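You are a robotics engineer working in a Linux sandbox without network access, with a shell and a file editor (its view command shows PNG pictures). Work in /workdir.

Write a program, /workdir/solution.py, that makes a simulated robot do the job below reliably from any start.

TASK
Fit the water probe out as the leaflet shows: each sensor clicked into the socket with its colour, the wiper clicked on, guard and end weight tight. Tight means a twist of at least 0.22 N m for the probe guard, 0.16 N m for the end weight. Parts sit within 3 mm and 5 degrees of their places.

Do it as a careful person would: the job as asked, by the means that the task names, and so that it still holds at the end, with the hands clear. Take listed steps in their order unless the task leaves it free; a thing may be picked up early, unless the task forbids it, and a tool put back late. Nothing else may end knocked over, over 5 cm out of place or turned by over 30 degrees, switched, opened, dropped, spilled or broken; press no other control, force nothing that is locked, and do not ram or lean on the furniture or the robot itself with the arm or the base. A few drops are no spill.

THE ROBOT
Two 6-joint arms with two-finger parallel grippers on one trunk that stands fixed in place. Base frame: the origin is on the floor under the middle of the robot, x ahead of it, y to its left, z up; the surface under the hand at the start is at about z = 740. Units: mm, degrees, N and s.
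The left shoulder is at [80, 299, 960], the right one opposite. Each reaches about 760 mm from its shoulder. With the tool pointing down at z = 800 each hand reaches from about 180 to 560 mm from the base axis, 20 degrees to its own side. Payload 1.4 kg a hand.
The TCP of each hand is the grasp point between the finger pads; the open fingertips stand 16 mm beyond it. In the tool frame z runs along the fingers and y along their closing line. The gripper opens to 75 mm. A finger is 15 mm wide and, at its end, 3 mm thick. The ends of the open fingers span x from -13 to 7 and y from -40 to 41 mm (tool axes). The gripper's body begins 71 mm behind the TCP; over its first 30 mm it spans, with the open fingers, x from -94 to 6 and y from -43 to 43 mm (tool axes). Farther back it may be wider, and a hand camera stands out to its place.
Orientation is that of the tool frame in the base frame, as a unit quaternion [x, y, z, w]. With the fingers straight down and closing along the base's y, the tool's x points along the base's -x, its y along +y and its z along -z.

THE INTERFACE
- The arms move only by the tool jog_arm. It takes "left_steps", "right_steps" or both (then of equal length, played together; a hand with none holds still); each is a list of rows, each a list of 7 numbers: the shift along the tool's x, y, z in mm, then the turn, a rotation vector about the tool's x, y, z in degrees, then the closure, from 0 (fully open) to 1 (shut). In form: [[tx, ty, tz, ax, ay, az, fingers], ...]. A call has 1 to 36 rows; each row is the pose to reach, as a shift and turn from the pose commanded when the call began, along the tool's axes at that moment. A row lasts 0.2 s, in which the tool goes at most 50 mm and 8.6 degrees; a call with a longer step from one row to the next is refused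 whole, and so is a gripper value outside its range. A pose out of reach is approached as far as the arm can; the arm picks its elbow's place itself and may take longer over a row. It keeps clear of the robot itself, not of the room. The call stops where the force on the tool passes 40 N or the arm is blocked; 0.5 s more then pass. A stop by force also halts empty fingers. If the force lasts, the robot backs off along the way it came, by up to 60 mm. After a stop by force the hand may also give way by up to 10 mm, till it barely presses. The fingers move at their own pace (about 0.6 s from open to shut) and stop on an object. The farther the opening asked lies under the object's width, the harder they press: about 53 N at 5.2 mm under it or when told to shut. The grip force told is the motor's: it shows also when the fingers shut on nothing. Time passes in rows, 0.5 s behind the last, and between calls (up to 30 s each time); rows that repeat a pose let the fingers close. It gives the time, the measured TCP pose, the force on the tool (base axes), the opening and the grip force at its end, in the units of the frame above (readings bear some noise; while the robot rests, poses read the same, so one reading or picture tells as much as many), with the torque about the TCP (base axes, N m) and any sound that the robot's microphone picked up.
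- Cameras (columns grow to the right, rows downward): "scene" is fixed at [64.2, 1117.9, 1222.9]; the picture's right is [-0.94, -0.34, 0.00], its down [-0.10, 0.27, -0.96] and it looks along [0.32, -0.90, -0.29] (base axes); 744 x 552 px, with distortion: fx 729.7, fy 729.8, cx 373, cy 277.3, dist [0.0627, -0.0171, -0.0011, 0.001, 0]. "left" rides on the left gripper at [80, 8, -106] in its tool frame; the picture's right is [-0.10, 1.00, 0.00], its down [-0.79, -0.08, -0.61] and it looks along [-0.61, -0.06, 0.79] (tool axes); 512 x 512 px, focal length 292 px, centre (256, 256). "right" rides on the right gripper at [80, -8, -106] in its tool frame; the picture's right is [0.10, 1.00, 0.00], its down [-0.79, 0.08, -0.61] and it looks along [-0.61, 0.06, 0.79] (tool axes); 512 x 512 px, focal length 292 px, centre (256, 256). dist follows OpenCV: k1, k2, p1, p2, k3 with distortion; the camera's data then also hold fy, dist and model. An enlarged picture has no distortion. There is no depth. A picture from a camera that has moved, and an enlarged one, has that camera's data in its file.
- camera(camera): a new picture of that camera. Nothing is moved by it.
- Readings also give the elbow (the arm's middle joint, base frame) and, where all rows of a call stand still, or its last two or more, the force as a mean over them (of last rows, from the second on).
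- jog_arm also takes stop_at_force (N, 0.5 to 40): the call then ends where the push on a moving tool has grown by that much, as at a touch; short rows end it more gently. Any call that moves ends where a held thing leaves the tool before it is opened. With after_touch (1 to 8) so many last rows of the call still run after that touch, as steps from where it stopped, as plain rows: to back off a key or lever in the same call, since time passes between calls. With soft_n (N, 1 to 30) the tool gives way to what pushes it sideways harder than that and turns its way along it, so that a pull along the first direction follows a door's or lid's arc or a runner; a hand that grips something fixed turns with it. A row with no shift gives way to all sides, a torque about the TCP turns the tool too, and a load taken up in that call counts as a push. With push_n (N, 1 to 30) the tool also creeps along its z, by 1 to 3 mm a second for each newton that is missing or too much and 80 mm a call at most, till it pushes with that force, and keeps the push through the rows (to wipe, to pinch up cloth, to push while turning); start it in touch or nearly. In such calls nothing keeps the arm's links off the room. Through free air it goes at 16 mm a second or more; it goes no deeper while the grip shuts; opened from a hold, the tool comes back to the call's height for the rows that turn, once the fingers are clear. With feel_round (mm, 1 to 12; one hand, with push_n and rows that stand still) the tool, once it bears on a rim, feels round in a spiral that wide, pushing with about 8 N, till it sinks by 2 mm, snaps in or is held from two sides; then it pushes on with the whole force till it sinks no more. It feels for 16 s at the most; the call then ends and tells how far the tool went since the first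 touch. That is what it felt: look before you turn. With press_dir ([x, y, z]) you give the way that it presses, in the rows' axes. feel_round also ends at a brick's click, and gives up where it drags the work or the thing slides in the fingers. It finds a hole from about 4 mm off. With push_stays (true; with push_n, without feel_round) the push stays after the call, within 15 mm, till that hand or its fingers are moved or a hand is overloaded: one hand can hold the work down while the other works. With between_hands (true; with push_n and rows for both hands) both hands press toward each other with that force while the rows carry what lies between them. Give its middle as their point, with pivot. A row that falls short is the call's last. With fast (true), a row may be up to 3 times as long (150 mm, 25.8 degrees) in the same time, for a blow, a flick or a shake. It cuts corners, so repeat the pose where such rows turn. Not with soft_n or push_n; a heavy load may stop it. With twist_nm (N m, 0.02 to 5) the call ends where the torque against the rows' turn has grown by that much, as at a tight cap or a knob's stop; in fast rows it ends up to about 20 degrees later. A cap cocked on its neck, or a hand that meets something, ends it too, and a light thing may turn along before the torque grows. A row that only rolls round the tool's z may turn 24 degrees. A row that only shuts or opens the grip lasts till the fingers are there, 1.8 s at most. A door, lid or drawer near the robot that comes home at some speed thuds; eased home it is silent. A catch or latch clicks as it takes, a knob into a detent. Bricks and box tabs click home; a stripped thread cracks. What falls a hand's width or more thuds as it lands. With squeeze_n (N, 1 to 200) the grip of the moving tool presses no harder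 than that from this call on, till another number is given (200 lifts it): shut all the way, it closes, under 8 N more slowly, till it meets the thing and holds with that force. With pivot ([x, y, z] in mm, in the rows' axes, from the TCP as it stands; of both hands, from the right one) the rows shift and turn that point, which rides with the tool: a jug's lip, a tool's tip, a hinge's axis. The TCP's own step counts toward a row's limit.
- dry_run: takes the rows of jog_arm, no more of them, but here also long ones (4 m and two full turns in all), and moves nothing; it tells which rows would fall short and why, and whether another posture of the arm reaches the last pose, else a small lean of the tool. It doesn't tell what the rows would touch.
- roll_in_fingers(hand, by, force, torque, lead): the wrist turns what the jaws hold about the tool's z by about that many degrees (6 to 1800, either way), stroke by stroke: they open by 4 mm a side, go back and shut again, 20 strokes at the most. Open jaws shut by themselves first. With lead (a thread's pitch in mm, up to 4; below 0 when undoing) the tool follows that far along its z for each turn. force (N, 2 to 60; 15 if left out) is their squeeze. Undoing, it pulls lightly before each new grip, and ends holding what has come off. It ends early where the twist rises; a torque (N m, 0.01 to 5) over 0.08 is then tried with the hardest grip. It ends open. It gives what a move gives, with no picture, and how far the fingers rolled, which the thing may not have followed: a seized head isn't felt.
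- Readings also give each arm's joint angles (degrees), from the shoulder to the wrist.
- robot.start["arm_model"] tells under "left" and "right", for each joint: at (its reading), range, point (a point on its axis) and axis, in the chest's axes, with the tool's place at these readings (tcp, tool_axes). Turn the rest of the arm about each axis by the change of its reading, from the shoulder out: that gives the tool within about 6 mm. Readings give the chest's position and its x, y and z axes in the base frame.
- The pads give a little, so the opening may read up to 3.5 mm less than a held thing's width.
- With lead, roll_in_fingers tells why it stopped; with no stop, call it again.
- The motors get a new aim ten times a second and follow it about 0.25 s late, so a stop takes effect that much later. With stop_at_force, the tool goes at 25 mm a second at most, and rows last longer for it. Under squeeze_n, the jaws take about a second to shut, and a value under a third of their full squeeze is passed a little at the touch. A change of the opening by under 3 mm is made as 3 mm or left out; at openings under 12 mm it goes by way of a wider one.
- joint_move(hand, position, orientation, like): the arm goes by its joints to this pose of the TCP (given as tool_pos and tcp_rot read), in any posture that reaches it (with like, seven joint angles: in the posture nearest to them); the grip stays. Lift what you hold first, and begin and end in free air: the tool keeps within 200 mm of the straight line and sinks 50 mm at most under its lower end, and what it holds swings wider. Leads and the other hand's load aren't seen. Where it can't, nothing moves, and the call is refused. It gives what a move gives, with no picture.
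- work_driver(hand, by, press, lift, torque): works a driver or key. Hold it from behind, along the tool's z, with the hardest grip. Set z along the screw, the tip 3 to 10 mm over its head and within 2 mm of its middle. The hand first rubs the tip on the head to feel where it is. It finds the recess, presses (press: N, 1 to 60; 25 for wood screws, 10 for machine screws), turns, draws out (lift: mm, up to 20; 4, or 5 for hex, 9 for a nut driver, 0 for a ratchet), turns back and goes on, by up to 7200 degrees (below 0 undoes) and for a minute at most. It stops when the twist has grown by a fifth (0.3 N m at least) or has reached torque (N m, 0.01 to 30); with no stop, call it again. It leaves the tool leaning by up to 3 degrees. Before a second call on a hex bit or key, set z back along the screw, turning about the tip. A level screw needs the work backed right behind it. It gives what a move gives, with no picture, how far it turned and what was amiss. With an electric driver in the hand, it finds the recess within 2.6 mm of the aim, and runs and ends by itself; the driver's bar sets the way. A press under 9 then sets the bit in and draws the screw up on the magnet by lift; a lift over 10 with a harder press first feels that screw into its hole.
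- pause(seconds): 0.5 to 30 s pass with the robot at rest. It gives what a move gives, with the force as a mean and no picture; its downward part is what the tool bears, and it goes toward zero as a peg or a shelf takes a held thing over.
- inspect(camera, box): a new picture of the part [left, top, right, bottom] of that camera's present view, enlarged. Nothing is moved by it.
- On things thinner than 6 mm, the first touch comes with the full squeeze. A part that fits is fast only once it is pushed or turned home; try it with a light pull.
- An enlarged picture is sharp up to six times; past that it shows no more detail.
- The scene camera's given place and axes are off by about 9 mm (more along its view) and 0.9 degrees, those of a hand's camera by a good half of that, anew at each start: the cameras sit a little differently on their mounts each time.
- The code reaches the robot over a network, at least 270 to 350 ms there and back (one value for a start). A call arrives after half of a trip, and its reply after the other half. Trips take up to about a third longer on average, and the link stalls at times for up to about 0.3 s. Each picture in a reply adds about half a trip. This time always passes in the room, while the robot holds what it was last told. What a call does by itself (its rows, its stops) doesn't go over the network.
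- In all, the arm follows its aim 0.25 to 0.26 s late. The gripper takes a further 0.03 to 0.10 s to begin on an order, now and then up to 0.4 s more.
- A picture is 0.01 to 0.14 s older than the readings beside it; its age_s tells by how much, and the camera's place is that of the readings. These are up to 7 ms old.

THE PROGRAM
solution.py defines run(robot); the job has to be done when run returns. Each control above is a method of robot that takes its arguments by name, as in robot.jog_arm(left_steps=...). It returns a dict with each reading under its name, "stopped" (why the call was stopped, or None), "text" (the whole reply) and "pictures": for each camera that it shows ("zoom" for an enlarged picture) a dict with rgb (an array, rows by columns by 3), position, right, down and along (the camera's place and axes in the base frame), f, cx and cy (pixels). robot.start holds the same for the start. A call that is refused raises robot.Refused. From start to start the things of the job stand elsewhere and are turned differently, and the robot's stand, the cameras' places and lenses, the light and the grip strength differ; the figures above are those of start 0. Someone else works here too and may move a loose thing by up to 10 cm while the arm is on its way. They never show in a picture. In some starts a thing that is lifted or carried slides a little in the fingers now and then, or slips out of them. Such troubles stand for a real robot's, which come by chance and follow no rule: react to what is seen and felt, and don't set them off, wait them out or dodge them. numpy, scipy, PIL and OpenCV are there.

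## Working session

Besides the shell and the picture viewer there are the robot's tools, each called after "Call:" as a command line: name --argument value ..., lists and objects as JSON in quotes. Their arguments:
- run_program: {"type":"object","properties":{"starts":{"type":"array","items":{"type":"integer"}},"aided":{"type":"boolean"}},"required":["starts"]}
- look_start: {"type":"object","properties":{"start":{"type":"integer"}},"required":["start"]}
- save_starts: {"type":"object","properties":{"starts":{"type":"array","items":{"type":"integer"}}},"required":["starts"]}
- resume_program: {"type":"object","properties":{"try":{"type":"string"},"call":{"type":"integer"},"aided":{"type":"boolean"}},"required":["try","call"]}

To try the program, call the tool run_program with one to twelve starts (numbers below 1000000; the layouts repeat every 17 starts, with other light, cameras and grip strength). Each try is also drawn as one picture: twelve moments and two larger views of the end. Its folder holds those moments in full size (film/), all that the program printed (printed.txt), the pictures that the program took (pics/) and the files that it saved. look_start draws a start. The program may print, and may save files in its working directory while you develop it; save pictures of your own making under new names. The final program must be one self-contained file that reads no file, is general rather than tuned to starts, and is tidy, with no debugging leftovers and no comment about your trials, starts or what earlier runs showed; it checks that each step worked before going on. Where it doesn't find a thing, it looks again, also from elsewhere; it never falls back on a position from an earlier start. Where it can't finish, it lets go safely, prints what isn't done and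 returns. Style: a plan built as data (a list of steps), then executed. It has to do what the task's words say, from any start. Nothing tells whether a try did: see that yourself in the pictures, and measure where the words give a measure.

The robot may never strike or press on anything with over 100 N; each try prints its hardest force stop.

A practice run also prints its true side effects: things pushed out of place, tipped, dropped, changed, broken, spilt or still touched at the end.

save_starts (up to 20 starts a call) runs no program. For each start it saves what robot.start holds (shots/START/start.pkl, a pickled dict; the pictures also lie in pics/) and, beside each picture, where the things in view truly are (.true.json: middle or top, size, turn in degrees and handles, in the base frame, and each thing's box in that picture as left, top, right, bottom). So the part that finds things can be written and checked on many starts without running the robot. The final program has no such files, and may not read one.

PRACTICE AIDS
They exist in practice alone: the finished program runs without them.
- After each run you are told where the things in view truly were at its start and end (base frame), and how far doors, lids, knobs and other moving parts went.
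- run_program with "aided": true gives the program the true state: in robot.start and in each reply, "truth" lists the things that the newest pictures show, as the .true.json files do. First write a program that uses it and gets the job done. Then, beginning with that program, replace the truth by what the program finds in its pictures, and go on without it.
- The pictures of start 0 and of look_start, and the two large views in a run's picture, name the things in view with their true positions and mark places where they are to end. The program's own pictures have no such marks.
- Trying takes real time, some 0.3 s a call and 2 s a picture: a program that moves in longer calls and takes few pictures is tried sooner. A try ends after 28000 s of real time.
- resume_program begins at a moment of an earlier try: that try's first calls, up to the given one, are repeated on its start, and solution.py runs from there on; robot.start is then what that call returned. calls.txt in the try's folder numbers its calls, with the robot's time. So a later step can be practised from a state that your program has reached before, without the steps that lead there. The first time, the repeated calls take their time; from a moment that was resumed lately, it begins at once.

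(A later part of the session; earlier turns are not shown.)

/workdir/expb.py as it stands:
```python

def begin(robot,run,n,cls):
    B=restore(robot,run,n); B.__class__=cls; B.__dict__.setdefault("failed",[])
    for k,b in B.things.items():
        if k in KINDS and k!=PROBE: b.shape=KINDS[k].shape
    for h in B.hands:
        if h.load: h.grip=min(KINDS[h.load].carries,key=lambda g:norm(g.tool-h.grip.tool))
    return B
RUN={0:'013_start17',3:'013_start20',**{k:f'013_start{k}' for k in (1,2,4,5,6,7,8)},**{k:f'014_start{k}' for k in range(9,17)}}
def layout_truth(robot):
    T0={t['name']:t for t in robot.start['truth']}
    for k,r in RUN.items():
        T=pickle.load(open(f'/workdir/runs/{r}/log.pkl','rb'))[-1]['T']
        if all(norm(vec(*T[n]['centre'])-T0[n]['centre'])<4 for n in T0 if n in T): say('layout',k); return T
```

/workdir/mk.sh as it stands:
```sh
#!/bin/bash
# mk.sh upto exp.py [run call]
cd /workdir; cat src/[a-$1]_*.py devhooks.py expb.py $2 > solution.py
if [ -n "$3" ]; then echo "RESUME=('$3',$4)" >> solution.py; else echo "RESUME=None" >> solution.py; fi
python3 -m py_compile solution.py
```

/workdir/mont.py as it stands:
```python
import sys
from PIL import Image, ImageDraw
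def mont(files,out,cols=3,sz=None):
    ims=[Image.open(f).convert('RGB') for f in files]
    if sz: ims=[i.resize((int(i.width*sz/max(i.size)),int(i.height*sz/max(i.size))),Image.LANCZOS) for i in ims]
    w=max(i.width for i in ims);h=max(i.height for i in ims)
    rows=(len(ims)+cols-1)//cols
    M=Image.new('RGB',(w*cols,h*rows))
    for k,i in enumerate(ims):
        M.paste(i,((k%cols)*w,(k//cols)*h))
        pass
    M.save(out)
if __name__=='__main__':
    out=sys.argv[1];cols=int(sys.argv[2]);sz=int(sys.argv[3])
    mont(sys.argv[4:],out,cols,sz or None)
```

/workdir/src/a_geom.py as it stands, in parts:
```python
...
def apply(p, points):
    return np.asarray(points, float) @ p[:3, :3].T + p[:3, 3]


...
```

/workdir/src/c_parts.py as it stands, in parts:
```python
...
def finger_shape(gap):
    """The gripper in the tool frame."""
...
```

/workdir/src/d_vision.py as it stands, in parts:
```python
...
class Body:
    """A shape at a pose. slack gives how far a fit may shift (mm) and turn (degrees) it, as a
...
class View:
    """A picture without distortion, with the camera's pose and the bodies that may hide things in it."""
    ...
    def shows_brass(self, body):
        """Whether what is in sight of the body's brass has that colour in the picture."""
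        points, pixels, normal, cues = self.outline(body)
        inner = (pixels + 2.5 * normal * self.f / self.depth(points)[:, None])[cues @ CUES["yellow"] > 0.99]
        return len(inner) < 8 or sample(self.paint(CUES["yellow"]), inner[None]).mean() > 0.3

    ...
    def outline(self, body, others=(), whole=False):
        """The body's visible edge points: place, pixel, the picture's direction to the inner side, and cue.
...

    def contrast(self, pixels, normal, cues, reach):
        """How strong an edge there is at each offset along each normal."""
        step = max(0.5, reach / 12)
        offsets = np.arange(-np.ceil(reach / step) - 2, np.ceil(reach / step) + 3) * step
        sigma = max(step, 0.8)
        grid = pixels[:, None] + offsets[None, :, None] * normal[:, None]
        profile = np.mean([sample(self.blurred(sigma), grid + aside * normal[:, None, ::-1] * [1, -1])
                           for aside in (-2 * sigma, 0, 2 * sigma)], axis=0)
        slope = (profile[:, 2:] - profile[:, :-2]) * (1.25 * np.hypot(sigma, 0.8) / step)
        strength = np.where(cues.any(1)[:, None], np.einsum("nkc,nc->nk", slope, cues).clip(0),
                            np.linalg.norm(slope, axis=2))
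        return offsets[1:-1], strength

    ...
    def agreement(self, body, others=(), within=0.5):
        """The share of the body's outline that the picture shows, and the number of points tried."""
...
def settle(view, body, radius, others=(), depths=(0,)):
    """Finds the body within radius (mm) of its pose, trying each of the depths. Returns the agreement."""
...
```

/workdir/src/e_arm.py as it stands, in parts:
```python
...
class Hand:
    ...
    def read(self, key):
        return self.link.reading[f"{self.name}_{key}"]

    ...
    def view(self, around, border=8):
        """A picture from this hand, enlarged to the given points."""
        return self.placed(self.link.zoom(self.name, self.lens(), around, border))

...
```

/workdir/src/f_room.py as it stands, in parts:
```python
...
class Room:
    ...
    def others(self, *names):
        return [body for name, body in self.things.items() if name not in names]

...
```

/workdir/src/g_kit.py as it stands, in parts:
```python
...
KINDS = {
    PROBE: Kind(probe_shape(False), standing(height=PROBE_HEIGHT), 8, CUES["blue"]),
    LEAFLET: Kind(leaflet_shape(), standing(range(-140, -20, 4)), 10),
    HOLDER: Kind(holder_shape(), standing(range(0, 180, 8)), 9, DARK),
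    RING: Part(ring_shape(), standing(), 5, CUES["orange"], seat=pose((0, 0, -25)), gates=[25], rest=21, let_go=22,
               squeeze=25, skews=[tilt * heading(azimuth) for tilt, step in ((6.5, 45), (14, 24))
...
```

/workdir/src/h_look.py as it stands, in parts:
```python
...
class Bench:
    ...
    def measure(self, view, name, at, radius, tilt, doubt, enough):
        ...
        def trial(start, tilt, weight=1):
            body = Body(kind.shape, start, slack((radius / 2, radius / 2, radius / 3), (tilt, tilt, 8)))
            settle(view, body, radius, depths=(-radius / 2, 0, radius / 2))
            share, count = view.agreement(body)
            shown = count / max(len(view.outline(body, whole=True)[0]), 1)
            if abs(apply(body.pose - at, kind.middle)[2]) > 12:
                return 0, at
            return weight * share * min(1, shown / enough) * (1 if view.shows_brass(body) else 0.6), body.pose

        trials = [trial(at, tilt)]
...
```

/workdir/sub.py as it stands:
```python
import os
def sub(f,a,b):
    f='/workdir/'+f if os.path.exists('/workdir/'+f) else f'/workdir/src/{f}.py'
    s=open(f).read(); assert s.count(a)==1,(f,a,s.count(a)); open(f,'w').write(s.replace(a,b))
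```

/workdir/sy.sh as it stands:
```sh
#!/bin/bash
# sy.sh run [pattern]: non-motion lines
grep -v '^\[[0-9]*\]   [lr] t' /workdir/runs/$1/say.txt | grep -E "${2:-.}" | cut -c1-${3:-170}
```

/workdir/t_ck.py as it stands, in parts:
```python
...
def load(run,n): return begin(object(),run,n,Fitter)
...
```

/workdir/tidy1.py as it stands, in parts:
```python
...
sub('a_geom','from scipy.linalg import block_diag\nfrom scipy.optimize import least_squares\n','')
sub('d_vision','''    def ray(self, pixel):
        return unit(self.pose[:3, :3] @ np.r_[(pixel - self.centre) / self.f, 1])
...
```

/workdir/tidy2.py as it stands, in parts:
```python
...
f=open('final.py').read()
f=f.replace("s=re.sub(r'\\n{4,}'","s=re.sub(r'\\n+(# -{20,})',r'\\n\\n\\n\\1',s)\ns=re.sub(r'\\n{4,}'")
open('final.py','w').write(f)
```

Call:
run_program --starts '[115,118,119,120,121,122,123,124,130,131,132,133]' --aided true

```text
start 115: the program ran to its end; ended at 1308 s after 688 calls; force stops 0; side effects: none; picture: runs/074_start115/film.png
truly, at the start (base frame, mm): bumper ring middle [342.0, 104.0, 745.0], turned -58.0 degrees; green oxygen sensor middle [490.0, 345.0, 783.0], turned -86.0 degrees; blue acidity sensor middle [492.0, 309.0, 783.0], turned -86.0 degrees; yellow turbidity sensor middle [495.0, 273.0, 783.0], turned -86.0 degrees; red conductivity sensor middle [497.0, 237.0, 783.0], turned -86.0 degrees; wiper shaft middle [500.0, 201.0, 795.0], turned -86.0 degrees; wiper brush middle [503.0, 155.0, 780.0], turned -86.0 degrees; probe guard middle [601.0, -195.0, 769.0], turned 76.0 degrees; end weight middle [623.0, -9.0, 750.0], turned -38.0 degrees; sensor holder middle [496.0, 251.0, 765.0], turned -86.0 degrees
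truly, at the end (base frame, mm): bumper ring middle [510.0, 60.0, 830.0], turned -71.0 degrees; green oxygen sensor middle [522.0, 48.0, 877.0], turned -122.0 degrees; blue acidity sensor middle [498.0, 71.0, 877.0], turned -129.0 degrees; yellow turbidity sensor middle [522.0, 71.0, 877.0], turned -155.0 degrees; red conductivity sensor middle [498.0, 48.0, 877.0], turned -95.0 degrees; wiper shaft middle [510.0, 60.0, 889.0], turned -76.0 degrees; wiper brush middle [510.0, 53.0, 931.0], turned -90.0 degrees; probe guard middle [510.0, 60.0, 902.0], turned -171.0 degrees; end weight middle [510.0, 60.0, 971.0], turned -16.0 degrees
Trying again: the end weight is not where it was.
The probe is fitted out.

start 118: the program ran to its end; ended at 985 s after 591 calls; force stops 0; side effects: none; picture: runs/074_start118/film.png
truly, at the start (base frame, mm): bumper ring middle [603.0, -249.0, 745.0], turned 18.0 degrees; green oxygen sensor middle [437.0, 287.0, 783.0], turned -82.0 degrees; blue acidity sensor middle [442.0, 251.0, 783.0], turned -82.0 degrees; yellow turbidity sensor middle [447.0, 215.0, 783.0], turned -82.0 degrees; red conductivity sensor middle [451.0, 180.0, 783.0], turned -82.0 degrees; wiper shaft middle [456.0, 144.0, 795.0], turned -82.0 degrees; wiper brush middle [462.0, 98.0, 780.0], turned -82.0 degrees; probe guard middle [424.0, -241.0, 769.0], turned 57.0 degrees; end weight middle [527.0, -431.0, 750.0], turned -124.0 degrees; silicone bung middle [520.0, 515.0, 753.0], turned -90.0 degrees; sensor holder middle [450.0, 194.0, 765.0], turned -82.0 degrees; funnel lid middle [585.0, 455.0, 753.0], turned -90.0 degrees; filter funnel middle [590.0, 575.0, 779.0], turned -90.0 degrees; suction flask middle [555.0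, 697.0, 795.0], turned -90.0 degrees
truly, at the end (base frame, mm): bumper ring middle [560.0, -40.0, 830.0], turned 42.0 degrees; green oxygen sensor middle [572.0, -52.0, 877.0], turned -117.0 degrees; blue acidity sensor middle [548.0, -29.0, 877.0], turned -120.0 degrees; yellow turbidity sensor middle [572.0, -29.0, 877.0], turned -145.0 degrees; red conductivity sensor middle [548.0, -52.0, 877.0], turned -88.0 degrees; wiper shaft middle [560.0, -40.0, 889.0], turned -137.0 degrees; wiper brush middle [560.0, -47.0, 931.0], turned -91.0 degrees; probe guard middle [560.0, -40.0, 902.0], turned -145.0 degrees; end weight middle [560.0, -40.0, 971.0], turned -80.0 degrees
The probe is fitted out.

start 119: the program ran to its end; ended at 991 s after 574 calls; force stops 0; side effects: none; picture: runs/074_start119/film.png
truly, at the start (base frame, mm): bumper ring middle [564.0, 150.0, 745.0], turned 98.0 degrees; green oxygen sensor middle [425.0, 318.0, 783.0], turned -117.0 degrees; blue acidity sensor middle [409.0, 286.0, 783.0], turned -117.0 degrees; yellow turbidity sensor middle [392.0, 254.0, 783.0], turned -117.0 degrees; red conductivity sensor middle [376.0, 222.0, 783.0], turned -117.0 degrees; wiper shaft middle [360.0, 190.0, 795.0], turned -117.0 degrees; wiper brush middle [338.0, 148.0, 780.0], turned -117.0 degrees; probe guard middle [498.0, -343.0, 769.0], turned -101.0 degrees; end weight middle [432.0, -19.0, 750.0], turned 49.0 degrees; sensor holder middle [382.0, 234.0, 765.0], turned -117.0 degrees; funnel lid middle [535.0, 505.0, 753.0], turned -90.0 degrees; silicone bung middle [470.0, 565.0, 753.0], turned -90.0 degrees
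truly, at the end (base frame, mm): bumper ring middle [510.0, 10.0, 830.0], turned 80.0 degrees; green oxygen sensor middle [522.0, -2.0, 877.0], turned -142.0 degrees; blue acidity sensor middle [498.0, 22.0, 877.0], turned 169.0 degrees; yellow turbidity sensor middle [522.0, 22.0, 877.0], turned -148.0 degrees; red conductivity sensor middle [498.0, -2.0, 877.0], turned -108.0 degrees; wiper shaft middle [510.0, 10.0, 889.0], turned -169.0 degrees; wiper brush middle [510.0, 3.0, 931.0], turned -89.0 degrees; probe guard middle [510.0, 10.0, 902.0], turned -150.0 degrees; end weight middle [510.0, 10.0, 971.0], turned 47.0 degrees; silicone bung middle [470.0, 565.0, 753.0], turned -90.0 degrees; sensor holder middle [383.0, 234.0, 765.0], turned -116.0 degrees
The probe is fitted out.

start 120: the program ran to its end; ended at 1263 s after 718 calls; force stops 0; side effects: none; picture: runs/074_start120/film.png
truly, at the start (base frame, mm): bumper ring middle [406.0, -75.0, 745.0], turned -94.0 degrees; green oxygen sensor middle [581.0, 258.0, 783.0], turned -111.0 degrees; blue acidity sensor middle [568.0, 225.0, 783.0], turned -111.0 degrees; yellow turbidity sensor middle [555.0, 191.0, 783.0], turned -111.0 degrees; red conductivity sensor middle [542.0, 158.0, 783.0], turned -111.0 degrees; wiper shaft middle [529.0, 124.0, 795.0], turned -111.0 degrees; wiper brush middle [512.0, 81.0, 780.0], turned -111.0 degrees; probe guard middle [328.0, -255.0, 769.0], turned 126.0 degrees; end weight middle [666.0, -392.0, 750.0], turned -179.0 degrees; silicone bung middle [470.0, 465.0, 753.0], turned -90.0 degrees; filter funnel middle [540.0, 525.0, 779.0], turned -90.0 degrees; funnel lid middle [535.0, 405.0, 753.0], turned -90.0 degrees;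 suction flask middle [505.0, 647.0, 795.0], turned -90.0 degrees
truly, at the end (base frame, mm): bumper ring middle [509.0, -90.0, 830.0], turned -110.0 degrees; green oxygen sensor middle [522.0, -102.0, 877.0], turned -146.0 degrees; blue acidity sensor middle [498.0, -79.0, 877.0], turned -148.0 degrees; yellow turbidity sensor middle [522.0, -79.0, 877.0], turned -173.0 degrees; red conductivity sensor middle [498.0, -102.0, 877.0], turned -118.0 degrees; wiper shaft middle [510.0, -90.0, 889.0], turned -150.0 degrees; wiper brush middle [510.0, -97.0, 931.0], turned -91.0 degrees; probe guard middle [510.0, -90.0, 902.0], turned -138.0 degrees; end weight middle [510.0, -90.0, 971.0], turned -145.0 degrees; silicone bung middle [470.0, 465.0, 753.0], turned -90.0 degrees
Trying again: the end weight has slid in the fingers.
Trying again: the end weight slipped out of the fingers.
Trying again: the end weight has slid in the fingers.
The probe is fitted out.

start 121: the program ran to its end; ended at 1044 s after 639 calls; force stops 0; side effects: none; picture: runs/074_start121/film.png
truly, at the start (base frame, mm): bumper ring middle [405.0, -367.0, 745.0], turned 98.0 degrees; green oxygen sensor middle [593.0, 307.0, 783.0], turned -117.0 degrees; blue acidity sensor middle [577.0, 274.0, 783.0], turned -117.0 degrees; yellow turbidity sensor middle [561.0, 242.0, 783.0], turned -117.0 degrees; red conductivity sensor middle [545.0, 210.0, 783.0], turned -117.0 degrees; wiper shaft middle [529.0, 178.0, 795.0], turned -117.0 degrees; wiper brush middle [508.0, 136.0, 780.0], turned -117.0 degrees; probe guard middle [535.0, -234.0, 769.0], turned -64.0 degrees; end weight middle [439.0, -75.0, 750.0], turned -114.0 degrees; silicone bung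 middle [520.0, 565.0, 753.0], turned -90.0 degrees; funnel lid middle [585.0, 505.0, 753.0], turned -90.0 degrees; filter funnel middle [590.0, 625.0, 779.0], turned -90.0 degrees
truly, at the end (base frame, mm): bumper ring middle [560.0, 10.0, 830.0], turned 160.0 degrees; green oxygen sensor middle [572.0, -2.0, 877.0], turned -146.0 degrees; blue acidity sensor middle [548.0, 21.0, 877.0], turned -152.0 degrees; yellow turbidity sensor middle [572.0, 21.0, 877.0], turned -179.0 degrees; red conductivity sensor middle [548.0, -2.0, 877.0], turned -122.0 degrees; wiper shaft middle [560.0, 10.0, 889.0], turned -132.0 degrees; wiper brush middle [560.0, 3.0, 931.0], turned -90.0 degrees; probe guard middle [560.0, 10.0, 902.0], turned -158.0 degrees; end weight middle [560.0, 10.0, 971.0], turned -99.0 degrees
The probe is fitted out.

start 122: the program ran to its end; ended at 1229 s after 702 calls; force stops 0; side effects: none; picture: runs/074_start122/film.png
truly, at the start (base frame, mm): bumper ring middle [357.0, -27.0, 745.0], turned -64.0 degrees; green oxygen sensor middle [531.0, 250.0, 783.0], turned -112.0 degrees; blue acidity sensor middle [517.0, 217.0, 783.0], turned -112.0 degrees; yellow turbidity sensor middle [504.0, 184.0, 783.0], turned -112.0 degrees; red conductivity sensor middle [490.0, 150.0, 783.0], turned -112.0 degrees; wiper shaft middle [477.0, 117.0, 795.0], turned -112.0 degrees; wiper brush middle [460.0, 74.0, 780.0], turned -112.0 degrees; probe guard middle [627.0, -101.0, 769.0], turned 145.0 degrees; end weight middle [450.0, -197.0, 750.0], turned -59.0 degrees; silicone bung middle [470.0, 515.0, 753.0], turned -90.0 degrees; filter funnel middle [540.0, 575.0, 779.0], turned -90.0 degrees; funnel lid middle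 [535.0, 455.0, 753.0], turned -90.0 degrees; suction flask middle [505.0, 697.0, 795.0], turned -90.0 degrees; sensor holder middle [496.0, 163.0, 765.0], turned -112.0 degrees
truly, at the end (base frame, mm): bumper ring middle [510.0, -40.0, 830.0], turned -75.0 degrees; green oxygen sensor middle [522.0, -52.0, 877.0], turned -145.0 degrees; blue acidity sensor middle [498.0, -29.0, 877.0], turned -149.0 degrees; yellow turbidity sensor middle [522.0, -29.0, 877.0], turned -171.0 degrees; red conductivity sensor middle [498.0, -52.0, 877.0], turned -115.0 degrees; wiper shaft middle [510.0, -40.0, 889.0], turned -165.0 degrees; wiper brush middle [510.0, -47.0, 931.0], turned -91.0 degrees; probe guard middle [510.0, -40.0, 902.0], turned -155.0 degrees; end weight middle [510.0, -40.0, 971.0], turned -47.0 degrees; silicone bung middle [470.0, 515.0, 753.0], turned -90.0 degrees
Trying again: the wiper shaft slipped out of the fingers.
The probe is fitted out.

start 123: the program ran to its end; ended at 1203 s after 713 calls; force stops 0; side effects: none; picture: runs/074_start123/film.png
truly, at the start (base frame, mm): bumper ring middle [523.0, -282.0, 745.0], turned 63.0 degrees; green oxygen sensor middle [500.0, 262.0, 783.0], turned -103.0 degrees; blue acidity sensor middle [492.0, 227.0, 783.0], turned -103.0 degrees; yellow turbidity sensor middle [484.0, 192.0, 783.0], turned -103.0 degrees; red conductivity sensor middle [476.0, 157.0, 783.0], turned -103.0 degrees; wiper shaft middle [468.0, 122.0, 795.0], turned -103.0 degrees; wiper brush middle [457.0, 76.0, 780.0], turned -103.0 degrees; probe guard middle [540.0, -150.0, 769.0], turned 82.0 degrees; end weight middle [657.0, -3.0, 750.0], turned 26.0 degrees; silicone bung middle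 [520.0, 615.0, 753.0], turned -90.0 degrees; funnel lid middle [585.0, 555.0, 753.0], turned -90.0 degrees; sensor holder middle [479.0, 170.0, 765.0], turned -103.0 degrees
truly, at the end (base frame, mm): bumper ring middle [560.0, 60.0, 830.0], turned 85.0 degrees; green oxygen sensor middle [572.0, 48.0, 877.0], turned -125.0 degrees; blue acidity sensor middle [548.0, 71.0, 877.0], turned -138.0 degrees; yellow turbidity sensor middle [572.0, 71.0, 877.0], turned -163.0 degrees; red conductivity sensor middle [548.0, 48.0, 877.0], turned -101.0 degrees; wiper shaft middle [560.0, 60.0, 889.0], turned -75.0 degrees; wiper brush middle [560.0, 53.0, 931.0], turned -90.0 degrees; probe guard middle [560.0, 60.0, 902.0], turned -150.0 degrees; end weight middle [560.0, 60.0, 971.0], turned 29.0 degrees
Trying again: the bumper ring is not where it was.
The probe is fitted out.

start 124: the program ran to its end; ended at 1060 s after 627 calls; force stops 0; side effects: none; picture: runs/074_start124/film.png
truly, at the start (base frame, mm): bumper ring middle [458.0, -236.0, 745.0], turned -123.0 degrees; green oxygen sensor middle [442.0, 296.0, 783.0], turned -103.0 degrees; blue acidity sensor middle [433.0, 261.0, 783.0], turned -103.0 degrees; yellow turbidity sensor middle [425.0, 226.0, 783.0], turned -103.0 degrees; red conductivity sensor middle [417.0, 191.0, 783.0], turned -103.0 degrees; wiper shaft middle [408.0, 156.0, 795.0], turned -103.0 degrees; wiper brush middle [398.0, 110.0, 780.0], turned -103.0 degrees; probe guard middle [618.0, 14.0, 769.0], turned 42.0 degrees; end weight middle [491.0, -87.0, 750.0], turned -93.0 degrees; sensor holder middle [420.0, 204.0, 765.0], turned -103.0 degrees
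truly, at the end (base frame, mm): bumper ring middle [510.0, 109.0, 830.0], turned -95.0 degrees; green oxygen sensor middle [522.0, 98.0, 877.0], turned -129.0 degrees; blue acidity sensor middle [498.0, 121.0, 877.0], turned -145.0 degrees; yellow turbidity sensor middle [522.0, 121.0, 877.0], turned -169.0 degrees; red conductivity sensor middle [498.0, 98.0, 877.0], turned -109.0 degrees; wiper shaft middle [510.0, 110.0, 889.0], turned -77.0 degrees; wiper brush middle [510.0, 103.0, 931.0], turned -92.0 degrees; probe guard middle [510.0, 110.0, 902.0], turned -106.0 degrees; end weight middle [510.0, 110.0, 971.0], turned -78.0 degrees
The probe is fitted out.

start 130: the program ran to its end; ended at 1206 s after 716 calls; force stops 0; side effects: none; picture: runs/074_start130/film.png
truly, at the start (base frame, mm): bumper ring middle [686.0, -13.0, 745.0], turned 112.0 degrees; green oxygen sensor middle [550.0, 300.0, 783.0], turned -123.0 degrees; blue acidity sensor middle [530.0, 270.0, 783.0], turned -123.0 degrees; yellow turbidity sensor middle [510.0, 240.0, 783.0], turned -123.0 degrees; red conductivity sensor middle [491.0, 210.0, 783.0], turned -123.0 degrees; wiper shaft middle [471.0, 180.0, 795.0], turned -123.0 degrees; wiper brush middle [445.0, 141.0, 780.0], turned -123.0 degrees; probe guard middle [526.0, -207.0, 769.0], turned 173.0 degrees; end weight middle [420.0, -316.0, 750.0], turned -10.0 degrees; silicone bung middle [520.0, 515.0, 753.0], turned -90.0 degrees; filter funnel middle [590.0, 575.0, 779.0], turned -90.0 degrees; funnel lid middle [585.0, 455.0, 753.0], turned -90.0 degrees; suction flask middle [555.0, 697.0, 795.0], turned -90.0 degrees; sensor holder middle [498.0, 222.0, 765.0], turned -123.0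 degrees
truly, at the end (base frame, mm): bumper ring middle [560.0, -40.0, 830.0], turned 94.0 degrees; green oxygen sensor middle [572.0, -52.0, 877.0], turned -153.0 degrees; blue acidity sensor middle [548.0, -29.0, 877.0], turned -162.0 degrees; yellow turbidity sensor middle [572.0, -29.0, 877.0], turned -180.0 degrees; red conductivity sensor middle [548.0, -52.0, 877.0], turned -127.0 degrees; wiper shaft middle [560.0, -40.0, 889.0], turned -168.0 degrees; wiper brush middle [560.0, -47.0, 931.0], turned -89.0 degrees; probe guard middle [560.0, -40.0, 902.0], turned -158.0 degrees; end weight middle [560.0, -40.0, 971.0], turned 20.0 degrees
Trying again: the bumper ring does not go in.
The probe is fitted out.

start 131: the program ran to its end; ended at 1675 s after 936 calls; force stops 0; side effects: none; picture: runs/074_start131/film.png
truly, at the start (base frame, mm): bumper ring middle [451.0, -437.0, 745.0], turned -137.0 degrees; green oxygen sensor middle [459.0, 266.0, 783.0], turned -92.0 degrees; blue acidity sensor middle [458.0, 230.0, 783.0], turned -92.0 degrees; yellow turbidity sensor middle [457.0, 194.0, 783.0], turned -92.0 degrees; red conductivity sensor middle [455.0, 158.0, 783.0], turned -92.0 degrees; wiper shaft middle [454.0, 122.0, 795.0], turned -92.0 degrees; wiper brush middle [452.0, 75.0, 780.0], turned -92.0 degrees; probe guard middle [602.0, -227.0, 769.0], turned 50.0 degrees; end weight middle [447.0, -314.0, 750.0], turned -51.0 degrees; silicone bung middle [520.0, 515.0, 753.0], turned -90.0 degrees; funnel lid middle [585.0, 455.0, 753.0], turned -90.0 degrees; sensor holder middle [456.0, 172.0, 765.0], turned -92.0 degrees; filter funnel middle [590.0, 575.0, 779.0], turned -90.0 degrees; suction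 flask middle [555.0, 697.0, 795.0], turned -90.0 degrees
truly, at the end (base frame, mm): bumper ring middle [560.0, -41.0, 830.0], turned -91.0 degrees; green oxygen sensor middle [572.0, -52.0, 877.0], turned -120.0 degrees; blue acidity sensor middle [548.0, -29.0, 877.0], turned -121.0 degrees; yellow turbidity sensor middle [572.0, -29.0, 877.0], turned -147.0 degrees; red conductivity sensor middle [548.0, -52.0, 877.0], turned -93.0 degrees; wiper shaft middle [560.0, -40.0, 889.0], turned -136.0 degrees; wiper brush middle [560.0, -47.0, 931.0], turned -89.0 degrees; probe guard middle [560.0, -40.0, 902.0], turned 46.0 degrees; end weight middle [560.0, -40.0, 971.0], turned -27.0 degrees
Trying again: the probe guard is not where it was.
Trying again: neither hand can take the probe guard.
Trying again: neither hand can take the probe guard.
The probe is fitted out.

start 132: the program ran to its end; ended at 1277 s after 782 calls; force stops 0; side effects: none; picture: runs/074_start132/film.png
truly, at the start (base frame, mm): bumper ring middle [342.0, 104.0, 745.0], turned -58.0 degrees; green oxygen sensor middle [490.0, 345.0, 783.0], turned -86.0 degrees; blue acidity sensor middle [492.0, 309.0, 783.0], turned -86.0 degrees; yellow turbidity sensor middle [495.0, 273.0, 783.0], turned -86.0 degrees; red conductivity sensor middle [497.0, 237.0, 783.0], turned -86.0 degrees; wiper shaft middle [500.0, 201.0, 795.0], turned -86.0 degrees; wiper brush middle [503.0, 155.0, 780.0], turned -86.0 degrees; probe guard middle [601.0, -195.0, 769.0], turned 76.0 degrees; end weight middle [623.0, -9.0, 750.0], turned -38.0 degrees; sensor holder middle [496.0, 251.0, 765.0], turned -86.0 degrees
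truly, at the end (base frame, mm): bumper ring middle [510.0, 60.0, 830.0], turned -68.0 degrees; green oxygen sensor middle [522.0, 48.0, 877.0], turned -121.0 degrees; blue acidity sensor middle [498.0, 71.0, 877.0], turned -128.0 degrees; yellow turbidity sensor middle [522.0, 71.0, 877.0], turned -154.0 degrees; red conductivity sensor middle [498.0, 48.0, 877.0], turned -96.0 degrees; wiper shaft middle [510.0, 60.0, 889.0], turned -77.0 degrees; wiper brush middle [510.0, 53.0, 931.0], turned -90.0 degrees; probe guard middle [510.0, 60.0, 902.0], turned 81.0 degrees; end weight middle [510.0, 60.0, 971.0], turned -23.0 degrees; silicone bung middle [470.0, 615.0, 753.0], turned -90.0 degrees
Trying again: the probe guard is not where it was.
The probe is fitted out.

start 133: the program ran to its end; ended at 1033 s after 615 calls; force stops 0; side effects: none; picture: runs/074_start133/film.png
truly, at the start (base frame, mm): bumper ring middle [624.0, 99.0, 745.0], turned -109.0 degrees; green oxygen sensor middle [327.0, 582.0, 783.0], turned -45.0 degrees; blue acidity sensor middle [353.0, 556.0, 783.0], turned -45.0 degrees; yellow turbidity sensor middle [378.0, 531.0, 783.0], turned -45.0 degrees; red conductivity sensor middle [404.0, 505.0, 783.0], turned -45.0 degrees; wiper shaft middle [429.0, 480.0, 795.0], turned -45.0 degrees; wiper brush middle [462.0, 447.0, 780.0], turned -45.0 degrees; probe guard middle [568.0, 272.0, 769.0], turned 107.0 degrees; end weight middle [318.0, 211.0, 750.0], turned 52.0 degrees; funnel lid middle [92.0, 735.0, 753.0], turned -45.0 degrees; silicone bung middle [4.0, 732.0, 753.0], turned -45.0 degrees; sensor holder middle [394.0, 515.0, 765.0], turned -45.0 degrees; filter funnel middle [11.0,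 824.0, 779.0], turned -45.0 degrees
truly, at the end (base frame, mm): bumper ring middle [425.0, 368.0, 830.0], turned -79.0 degrees; green oxygen sensor middle [441.0, 368.0, 877.0], turned -80.0 degrees; blue acidity sensor middle [408.0, 368.0, 877.0], turned -80.0 degrees; yellow turbidity sensor middle [424.0, 384.0, 877.0], turned -104.0 degrees; red conductivity sensor middle [424.0, 351.0, 877.0], turned -50.0 degrees; wiper shaft middle [424.0, 368.0, 889.0], turned -29.0 degrees; wiper brush middle [429.0, 363.0, 931.0], turned -44.0 degrees; probe guard middle [424.0, 368.0, 902.0], turned 144.0 degrees; end weight middle [424.0, 368.0, 971.0], turned 142.0 degrees; sensor holder middle [394.0, 515.0, 765.0], turned -45.0 degrees; funnel lid middle [92.0, 735.0, 753.0], turned -45.0 degrees
The probe is fitted out.
```

```bash
cd /workdir; echo == 130; ./sy.sh 074_start130 'rel|lowered|TROUBLE|gauge bumper|engagement' 130 | head -36; echo == 131; ./sy.sh 074_start131 '.' 150 | sed -n '/STEP probe guard/,/lowered/p' | grep -E 'choice|TROUBLE|look|gripped|confirm probe guard' | head -40
```

```text
== 130
[69] engagement 1.7376246409527774
[71] rel [ 0.8  2.7 47.4  0.9 -0.1] ('T', 557, -39, 872, 91, 1)
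[73] rel [-0.  -0.4 33.7  0.4 -0.1] ('T', 560, -40, 858, 91, 1)
[75] rel [ 1.6  0.3 28.3  0.3 -0.1] ('T', 560, -39, 853, 91, 0)
[77] rel [-0.1 -1.5 28.8 -0.1  0.4] ('T', 562, -40, 854, 91, 0)
[79] rel [ 0.6 -0.  28.5 -0.1  0.2] ('T', 560, -40, 853, 91, 0)
[82] lowered 25 0 22.1 [-6.1  3.1  4.2] ('T', 561, -41, 849, 91, 0)
[83] rel [-0.  -0.8 23.9  0.1  0.4] ('T', 561, -41, 849, 91, 0)
[86] lowered 25 2 22.1 [-1.5  1.3  6.9] ('T', 561, -41, 849, 91, 0)
[87] rel [-0.8 -1.4 24.2  0.5 -0.1] ('T', 561, -41, 849, 91, 0)
[90] lowered 25 3.5 21.6 [-4.5  2.8  8.2] ('T', 561, -41, 849, 91, 1)
[91] rel [-0.8 -1.4 24.2  0.7 -0.2] ('T', 561, -41, 849, 91, 1)
[94] lowered 25 5 21.5 [-0.7  1.3  8.9] ('T', 561, -41, 849, 91, 1)
[95] rel [-0.4 -1.2 24.5  1.4  0.2] ('T', 561, -41, 849, 91, 1)
[98] lowered 25 6.5 21.2 [-2.9  1.9 10.5] ('T', 562, -41, 848, 91, 2)
[99] rel [-0.8 -1.4 25.1  2.4 -0.6] ('T', 562, -41, 848, 91, 2)
[99] TROUBLE the bumper ring does not go in ('T', 562, -41, 848, 91, 2)
[100] engagement 1.9765465615076927
[102] rel [-0.2  2.7 48.1  3.1 -2. ] ('T', 557, -40, 870, 91, 4)
[104] rel [ 2.1 -0.5 32.8  0.1 -0.5] ('T', 560, -38, 858, 91, 1)
[106] rel [-0.4 -1.2 29.2  0.1  0.4] ('T', 561, -40, 854, 91, 0)
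[108] rel [ 0.8  0.5 27.5  0.   0.4] ('T', 560, -39, 852, 91, 0)
[110] rel [-0.5 -0.8 29.7 -0.2 -0.1] ('T', 561, -41, 855, 91, 0)
[113] lowered 25 0 23.4 [0.6 0.3 5. ] ('T', 561, -41, 849, 91, 0)
[114] rel [-0.3 -0.7 23.9  0.   0.5] ('T', 561, -41, 849, 91, 0)
[118] lowered 25 2 22.3 [-3.9  2.5  9.3] ('T', 561, -41, 849, 91, 1)
[119] rel [-0.3 -0.7 24.1  0.7  0.6] ('T', 561, -41, 849, 91, 1)
[122] gauge bumper ring 0.98 [ 0.   -0.04 -0.29] [-0.1   0.15 -0.01] ('T', 560, -40, 825, 94, 0)
[135] rel [-1.7  0.5 31.6  0.5  1.1] ('T', 570, -53, 870, -154, 1)
[137] rel [ 1.8 -1.7 16.8 -0.4 -0.4] ('T', 573, -50, 855, -153, 1)
[139] rel [ 1.5  0.2 11.4 -0.6 -0.3] ('T', 571, -50, 850, -153, 1)
[141] rel [-0.4 -1.1 17.6 -0.1  0.1] ('T', 571, -51, 856, -154, 0)
[143] rel [ 0.6  0.7 14.6 -0.3 -0.2] ('T', 570, -50, 853, -154, 0)
[145] rel [-0.9  0.3 15.7 -0.1 -0.1] ('T', 570, -52, 855, -154, 0)
[150] lowered 12 0 3.0 [ 0.6 -0.1  2. ] ('T', 571, -51, 843, -153, 1)
[151] rel [-0.5 -0.7  4.1 -0.  -0.1] ('T', 571, -51, 843, -153, 1)
== 131
[325] choice probe guard right 6 13 False
[328] look probe guard 0.25 [ 558.57 -257.23  772.48] [ 0.05 13.49  3.48] [ 0.69 -0.61 -6.15] ('T', 525, -224, 728, -113, 90)
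[328] TROUBLE the probe guard is not where it was ('T', 525, -224, 728, -113, 90)
[334] confirm probe guard 0.19 [ 529. -188.  762.] -7 ('T', 525, -224, 728, -113, 90)
[335] confirm probe guard 0.22 [ 530. -259.  780.] 11 ('T', 525, -224, 728, -113, 90)
[336] confirm probe guard 0.35 [472.  25. 797.] -9 ('T', 525, -224, 728, -113, 90)
[337] confirm probe guard 0.39 [519.  -1. 802.] -4 ('T', 525, -224, 728, -113, 90)
[345] confirm probe guard 0.35 [517.   6. 799.] -7 ('T', 525, -224, 728, -113, 90)
[354] confirm probe guard 0.77 [ 528. -225.  766.] -3 ('T', 525, -224, 728, -113, 90)
[355] confirm probe guard 0.53 [ 889. -167.  779.] 10 ('T', 525, -224, 728, -113, 90)
[356] confirm probe guard 0.29 [454. -94. 811.] 5 ('T', 525, -224, 728, -113, 90)
[357] confirm probe guard 0.32 [507. -71. 809.] 3 ('T', 525, -224, 728, -113, 90)
[363] confirm probe guard 0.8 [ 528. -224.  767.] -2 ('T', 525, -224, 728, -113, 90)
[364] confirm probe guard 0.2 [ 605. -209.  771.] 2 ('T', 525, -224, 728, -113, 90)
[365] confirm probe guard 0.33 [471. -98. 794.] -12 ('T', 525, -224, 728, -113, 90)
[366] confirm probe guard 0.17 [ 455. -261.  801.] -5 ('T', 525, -224, 728, -113, 90)
[370] confirm probe guard 0.69 [ 530. -225.  768.] -1 ('T', 525, -224, 728, -113, 90)
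[371] confirm probe guard 0.26 [ 527. -234.  768.] -1 ('T', 525, -224, 728, -113, 90)
[372] confirm probe guard 0 [494. -80. 806.] 0 ('T', 525, -224, 728, -113, 90)
[373] confirm probe guard 0.2 [ 498. -233.  804.] -2 ('T', 525, -224, 728, -113, 90)
[378] confirm probe guard 0.78 [ 529. -220.  767.] -2 ('T', 525, -224, 728, -113, 90)
[379] confirm probe guard 0.52 [ 647. -218.  775.] 6 ('T', 525, -224, 728, -113, 90)
[380] confirm probe guard 0.3 [501.  19. 803.] -3 ('T', 525, -224, 728, -113, 90)
[381] confirm probe guard 0.1 [439. -93. 802.] -4 ('T', 525, -224, 728, -113, 90)
[388] confirm probe guard 0.18 [631. 470. 763.] -6 ('T', 525, -224, 728, -113, 90)
[393] confirm probe guard 0.17 [ 566. -196.  764.] -5 ('T', 525, -224, 728, -113, 90)
[394] confirm probe guard 0.72 [ 529. -226.  766.] -3 ('T', 525, -224, 728, -113, 90)
[395] confirm probe guard 0.25 [ 489. -269.  806.] 0 ('T', 525, -224, 728, -113, 90)
[399] confirm probe guard 0.76 [ 526. -224.  767.] -2 ('T', 525, -224, 728, -113, 90)
[400] confirm probe guard 0.27 [ 564. -193.  764.] -5 ('T', 525, -224, 728, -113, 90)
[401] confirm probe guard 0.17 [ 455. -267.  803.] -3 ('T', 525, -224, 728, -113, 90)
[405] confirm probe guard 0.89 [746. -31. 776.] 7 ('T', 525, -224, 728, -113, 90)
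[439] TROUBLE neither hand can take the probe guard ('T', 525, -224, 728, -113, 90)
[445] confirm probe guard 0.79 [ 529. -220.  767.] -2 ('T', 525, -224, 728, -113, 90)
[446] confirm probe guard 0.21 [ 534. -263.  778.] 9 ('T', 525, -224, 728, -113, 90)
[447] confirm probe guard 0.34 [472.  26. 797.] -9 ('T', 525, -224, 728, -113, 90)
[448] confirm probe guard 0.38 [518.  -1. 802.] -4 ('T', 525, -224, 728, -113, 90)
[456] confirm probe guard 0.11 [366. 157. 808.] 2 ('T', 525, -224, 728, -113, 90)
[457] confirm probe guard 0.12 [364. 268. 805.] -1 ('T', 525, -224, 728, -113, 90)
[464] confirm probe guard 0.81 [ 529. -224.  767.] -2 ('T', 525, -224, 728, -113, 90)
```

```bash
cd /workdir && echo == 120; ./sy.sh 074_start120 '.' 160 | sed -n '/STEP end weight/,$p' | grep -E 'choice|TROUBLE|look|gripped|load|gauge' | head -34
```

```text
== 120
[536] choice end weight right 0 32 False
[538] look end weight 0.95 [ 665.91 -394.71  739.49] [ 4.86 -1.14 -0.51] [-0.35  0.19  0.01] ('T', 666, -392, 740, -179, 0)
[540] look end weight 0.84 [ 666.24 -394.22  740.48] [0.33 0.49 0.99] [ 0.02 -0.2   0.03] ('T', 666, -392, 740, -179, 0)
[542] gripped 54.4 [-0.24  0.14  0.38]
[545] load end weight 0.93 [ 0.06 -0.01 -0.02] [ 0.01 -0.2  -0.01] 207
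[548] load end weight 0.79 [ 3.13 -0.3   6.43] [-0.46  1.17 -0.39] 215
[548] TROUBLE the end weight has slid in the fingers ('T', 501, -92, 972, -144, 3)
[550] TROUBLE the end weight slipped out of the fingers ('T', 493, -284, 740, -167, 0)
[587] choice end weight right 0 32 False
[589] look end weight 0.72 [ 493.08 -286.42  739.95] [ 0.69 -1.75 -0.05] [-0.15  0.4  -0.02] ('T', 493, -284, 740, -167, 0)
[591] look end weight 0.79 [ 492.95 -286.13  739.47] [-0.12  0.29 -0.49] [-0.02 -0.15  0.02] ('T', 493, -284, 740, -167, 0)
[595] gripped 54.4 [-0.6  -0.36  0.35]
[598] load end weight 0.9 [-0.21 -0.04 -0.18] [ 0.09 -0.02 -0.09] 206
[601] load end weight 0.8 [3.15 0.13 5.37] [-0.32  0.53 -0.08] 215
[601] TROUBLE the end weight has slid in the fingers ('T', 502, -93, 980, -144, 2)
[604] load end weight 0.92 [ 1.41 -0.12 -2.12] [-0.06  0.43 -0.04] 215
[616] choice end weight right 1 30 False
[618] look end weight 0.69 [ 503.49 -285.76  740.28] [10.49  0.35  0.81] [-0.29  0.09  0.01] ('T', 504, -285, 740, -169, 0)
[620] look end weight 0.83 [ 502.91 -286.75  739.56] [-0.58 -0.99 -0.71] [ 0.15  0.06 -0.02] ('T', 504, -285, 740, -169, 0)
[622] gripped 54.4 [0.05 0.34 0.48]
[625] load end weight 0.96 [-0.43  0.1   0.21] [-0.17 -0.47  0.22] 200
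[627] load end weight 0.88 [-0.11 -0.05  0.18] [ 0.02 -0.1   0.02] 200
[629] load end weight 0.91 [ 0.52  0.1  -0.7 ] [-0.07  0.06  0.06] 200
[633] load end weight 0.91 [-0.32 -0.1   0.21] [ 0.03 -0.02 -0.03] 162
[640] gauge end weight 0.9 [-0.4  -0.08  5.86] [-0.06 -0.12 -0.  ] ('T', 510, -90, 966, 170, 0)
[647] gauge end weight 0.84 [-0.24 -0.01  5.45] [-0.06 -0.5   0.  ] ('T', 510, -90, 965, 60, 0)
[654] gauge end weight 0.85 [-0.04 -0.02  4.79] [-0.08 -0.31  0.03] ('T', 510, -90, 965, -49, 0)
[661] gauge end weight 0.85 [-0.2   0.01  4.08] [-0.08 -0.25  0.01] ('T', 510, -90, 964, -159, 0)
[668] gauge end weight 0.82 [-0.29 -0.04  3.51] [-0.06 -0.37 -0.  ] ('T', 510, -90, 963, 91, 0)
[676] gauge end weight 0.83 [-0.31  0.05  2.75] [-0.03 -0.   -0.  ] ('T', 510, -90, 963, -18, 0)
[683] gauge end weight 0.84 [-0.24  0.02  2.1 ] [ 0.05 -0.06  0.01] ('T', 510, -90, 962, -128, 0)
[690] gauge end weight 0.88 [-0.39 -0.    0.25] [ 0.04 -0.09  0.  ] ('T', 510, -90, 962, 122, 0)
[697] gauge end weight 0.88 [-0.26  0.02  0.87] [ 0.02 -0.15 -0.  ] ('T', 510, -90, 961, 12, 0)
[705] gauge end weight 0.83 [-0.28  0.06  0.05] [-0.04 -0.02  0.01] ('T', 510, -90, 960, -97, 0)
```

```bash
cd /workdir && ./sy.sh 074_start131 'confirm leaflet|confirm probe guard 0\.[789]|TROUBLE|choice' 130 | sed -n 1,60p | awk -F'[][]' '$2>320 || /leaflet/' | head -40; d=runs/074_start131/dbg; python3 mont.py /tmp/m.png 3 450 $d/0354_conf*.jpg $d/0363_conf*.jpg $d/0405_conf*.jpg
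```

```text
[41] confirm leaflet 0 [ 326. -350.  872.] 0 None
[42] confirm leaflet 0.45 [521. 271. 882.] 10 None
[46] confirm leaflet 0 [526. 270. 872.] 0 None
[47] confirm leaflet 0.9 [894. -63. 861.] -11 None
[325] choice probe guard right 6 13 False
[328] TROUBLE the probe guard is not where it was ('T', 525, -224, 728, -113, 90)
[340] confirm leaflet 0 [ 326. -350.  872.] 0 None
[341] confirm leaflet 0.16 [517. 268. 874.] 2 None
[348] confirm leaflet 0.35 [532. 272. 862.] -10 None
[349] confirm leaflet 0.18 [602. 158. 863.] -9 None
[354] confirm probe guard 0.77 [ 528. -225.  766.] -3 ('T', 525, -224, 728, -113, 90)
[359] confirm leaflet 0.99 [893. -66. 867.] -5 None
[363] confirm probe guard 0.8 [ 528. -224.  767.] -2 ('T', 525, -224, 728, -113, 90)
[378] confirm probe guard 0.78 [ 529. -220.  767.] -2 ('T', 525, -224, 728, -113, 90)
[394] confirm probe guard 0.72 [ 529. -226.  766.] -3 ('T', 525, -224, 728, -113, 90)
[399] confirm probe guard 0.76 [ 526. -224.  767.] -2 ('T', 525, -224, 728, -113, 90)
[405] confirm probe guard 0.89 [746. -31. 776.] 7 ('T', 525, -224, 728, -113, 90)
[439] TROUBLE neither hand can take the probe guard ('T', 525, -224, 728, -113, 90)
[445] confirm probe guard 0.79 [ 529. -220.  767.] -2 ('T', 525, -224, 728, -113, 90)
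[451] confirm leaflet 0 [ 326. -340.  872.] 0 None
[452] confirm leaflet 0.2 [595. 127. 870.] -2 None
[458] confirm leaflet 0.34 [532. 272. 863.] -9 None
[459] confirm leaflet 0 [486. 290. 872.] 0 None
[464] confirm probe guard 0.81 [ 529. -224.  767.] -2 ('T', 525, -224, 728, -113, 90)
[468] confirm leaflet 0.99 [893. -66. 869.] -3 None
[472] confirm probe guard 0.8 [ 527. -224.  767.] -2 ('T', 525, -224, 728, -113, 90)
[487] confirm probe guard 0.79 [ 530. -220.  767.] -2 ('T', 525, -224, 728, -113, 90)
[504] confirm probe guard 0.7 [ 528. -227.  766.] -3 ('T', 525, -224, 728, -113, 90)
[509] confirm probe guard 0.74 [ 525. -224.  767.] -2 ('T', 525, -224, 728, -113, 90)
[515] confirm probe guard 0.88 [753. -31. 773.] 4 ('T', 525, -224, 728, -113, 90)
[551] TROUBLE neither hand can take the probe guard ('T', 525, -224, 728, -113, 90)
[563] confirm leaflet 0 [ 326. -350.  872.] 0 None
[564] confirm leaflet 0 [526. -10. 872.] 0 None
[570] confirm leaflet 0 [526. 270. 872.] 0 None
[571] confirm leaflet 0 [486. 290. 872.] 0 None
[576] confirm probe guard 0.79 [ 529. -223.  767.] -2 ('T', 525, -224, 728, -113, 90)
[581] confirm leaflet 0.99 [893. -65. 869.] -3 None
[585] confirm probe guard 0.78 [ 528. -224.  767.] -2 ('T', 525, -224, 728, -113, 90)
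[599] confirm probe guard 0.77 [ 528. -220.  765.] -4 ('T', 525, -224, 728, -113, 90)
[620] confirm probe guard 0.76 [ 526. -225.  766.] -3 ('T', 525, -224, 728, -113, 90)
```

View /tmp/m.png

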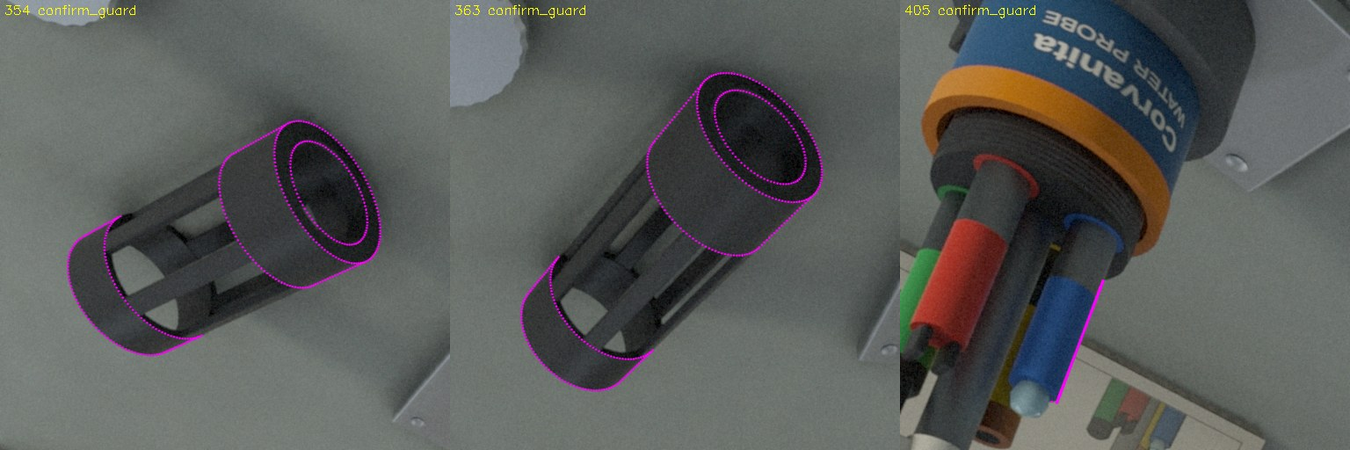

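```bash
cd /workdir && python3 - <<'E'
from sub import sub
sub('d_vision','''    def contrast(self, pixels''','''    def share_shown(self, body):
        """The share of the body's outline that is in sight. A sliver of it counts for nothing."""
        part, whole = (self.outline(body, whole=whole)[1].astype(np.float32) for whole in (False, True))
        if len(part) < 8:
            return 0
        part_area, whole_area = (cv2.contourArea(cv2.convexHull(pixels)) for pixels in (part, whole))
        return min(len(part) / len(whole), 2.5 * part_area / (whole_area + 1))

    def contrast(self, pixels''')
sub('h_look','''            settle(view, body, radius, depths=(-radius / 2, 0, radius / 2))
            share, count = view.agreement(body)
            shown = count / max(len(view.outline(body, whole=True)[0]), 1)
            if abs(apply(body.pose - at, kind.middle)[2]) > 12:
                return 0, at
            return weight * share * min(1, shown / enough) * (1 if view.shows_brass(body) else 0.6), body.pose
''','''            score = weight * settle(view, body, radius, depths=(-radius / 2, 0, radius / 2))
            if abs(apply(body.pose - at, kind.middle)[2]) > 12:
                return 0, at
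            return score * min(1, view.share_shown(body) / enough) * (1 if view.shows_brass(body) else 0.6), body.pose
''')
E
cat > t_sl.py <<'E'
exec(open("/workdir/t_ck.py").read())
import collections
for run in ('074_start131','074_start120','074_start133','072_start112','074_start122'):
    cks=sorted(int(f.split('/')[-1][:-4]) for f in glob.glob(f'/workdir/runs/{run}/ck/*.pkl'))
    L=pickle.load(open(f'/workdir/runs/{run}/log.pkl','rb'))
    for e in L:
        if e['tag'] in('confirm','look') and e['score']>0.55:
            B=load(run,max([c for c in cks if c<e['n']] or cks[:1]))
            rgb=np.zeros_like(cv2.imdecode(e['jpg'],1)); P=e['pose']
            v=View(dict(rgb=rgb,f=e['f'],cx=e['centre'][0]+.5,cy=e['centre'][1]+.5,position=P[:3,3],right=P[:3,0],down=P[:3,1],along=P[:3,2]))
            v.blockers=[Body(finger_shape(round(e['gap'])),e['tool'])]+B.room.others(e['name'])
            b=Body(KINDS[e['name']].shape,e['poses'][0]); old=len(v.outline(b)[0])/len(v.outline(b,whole=True)[0]); new=v.share_shown(b)
            if new<min(old,0.5)-0.01: print(run,e['n'],e['tag'],e['name'],e['score'],round(old,2),round(new,2))
E
python3 t_sl.py
```

```text
074_start131 405 confirm probe guard 0.89 0.46 0.01
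074_start131 515 confirm probe guard 0.88 0.45 0.0
074_start131 669 look probe guard 0.96 0.49 0.14
074_start122 423 look probe guard 0.92 0.5 0.17
```

```bash
cd /workdir && python3 - <<'E'
from sub import sub
sub('d_vision','2.5 * part_area','12 * part_area')
E
python3 t_sl.py; ./mk.sh l exp0.py
```

```text
074_start131 405 confirm probe guard 0.89 0.46 0.06
074_start131 515 confirm probe guard 0.88 0.45 0.0
```

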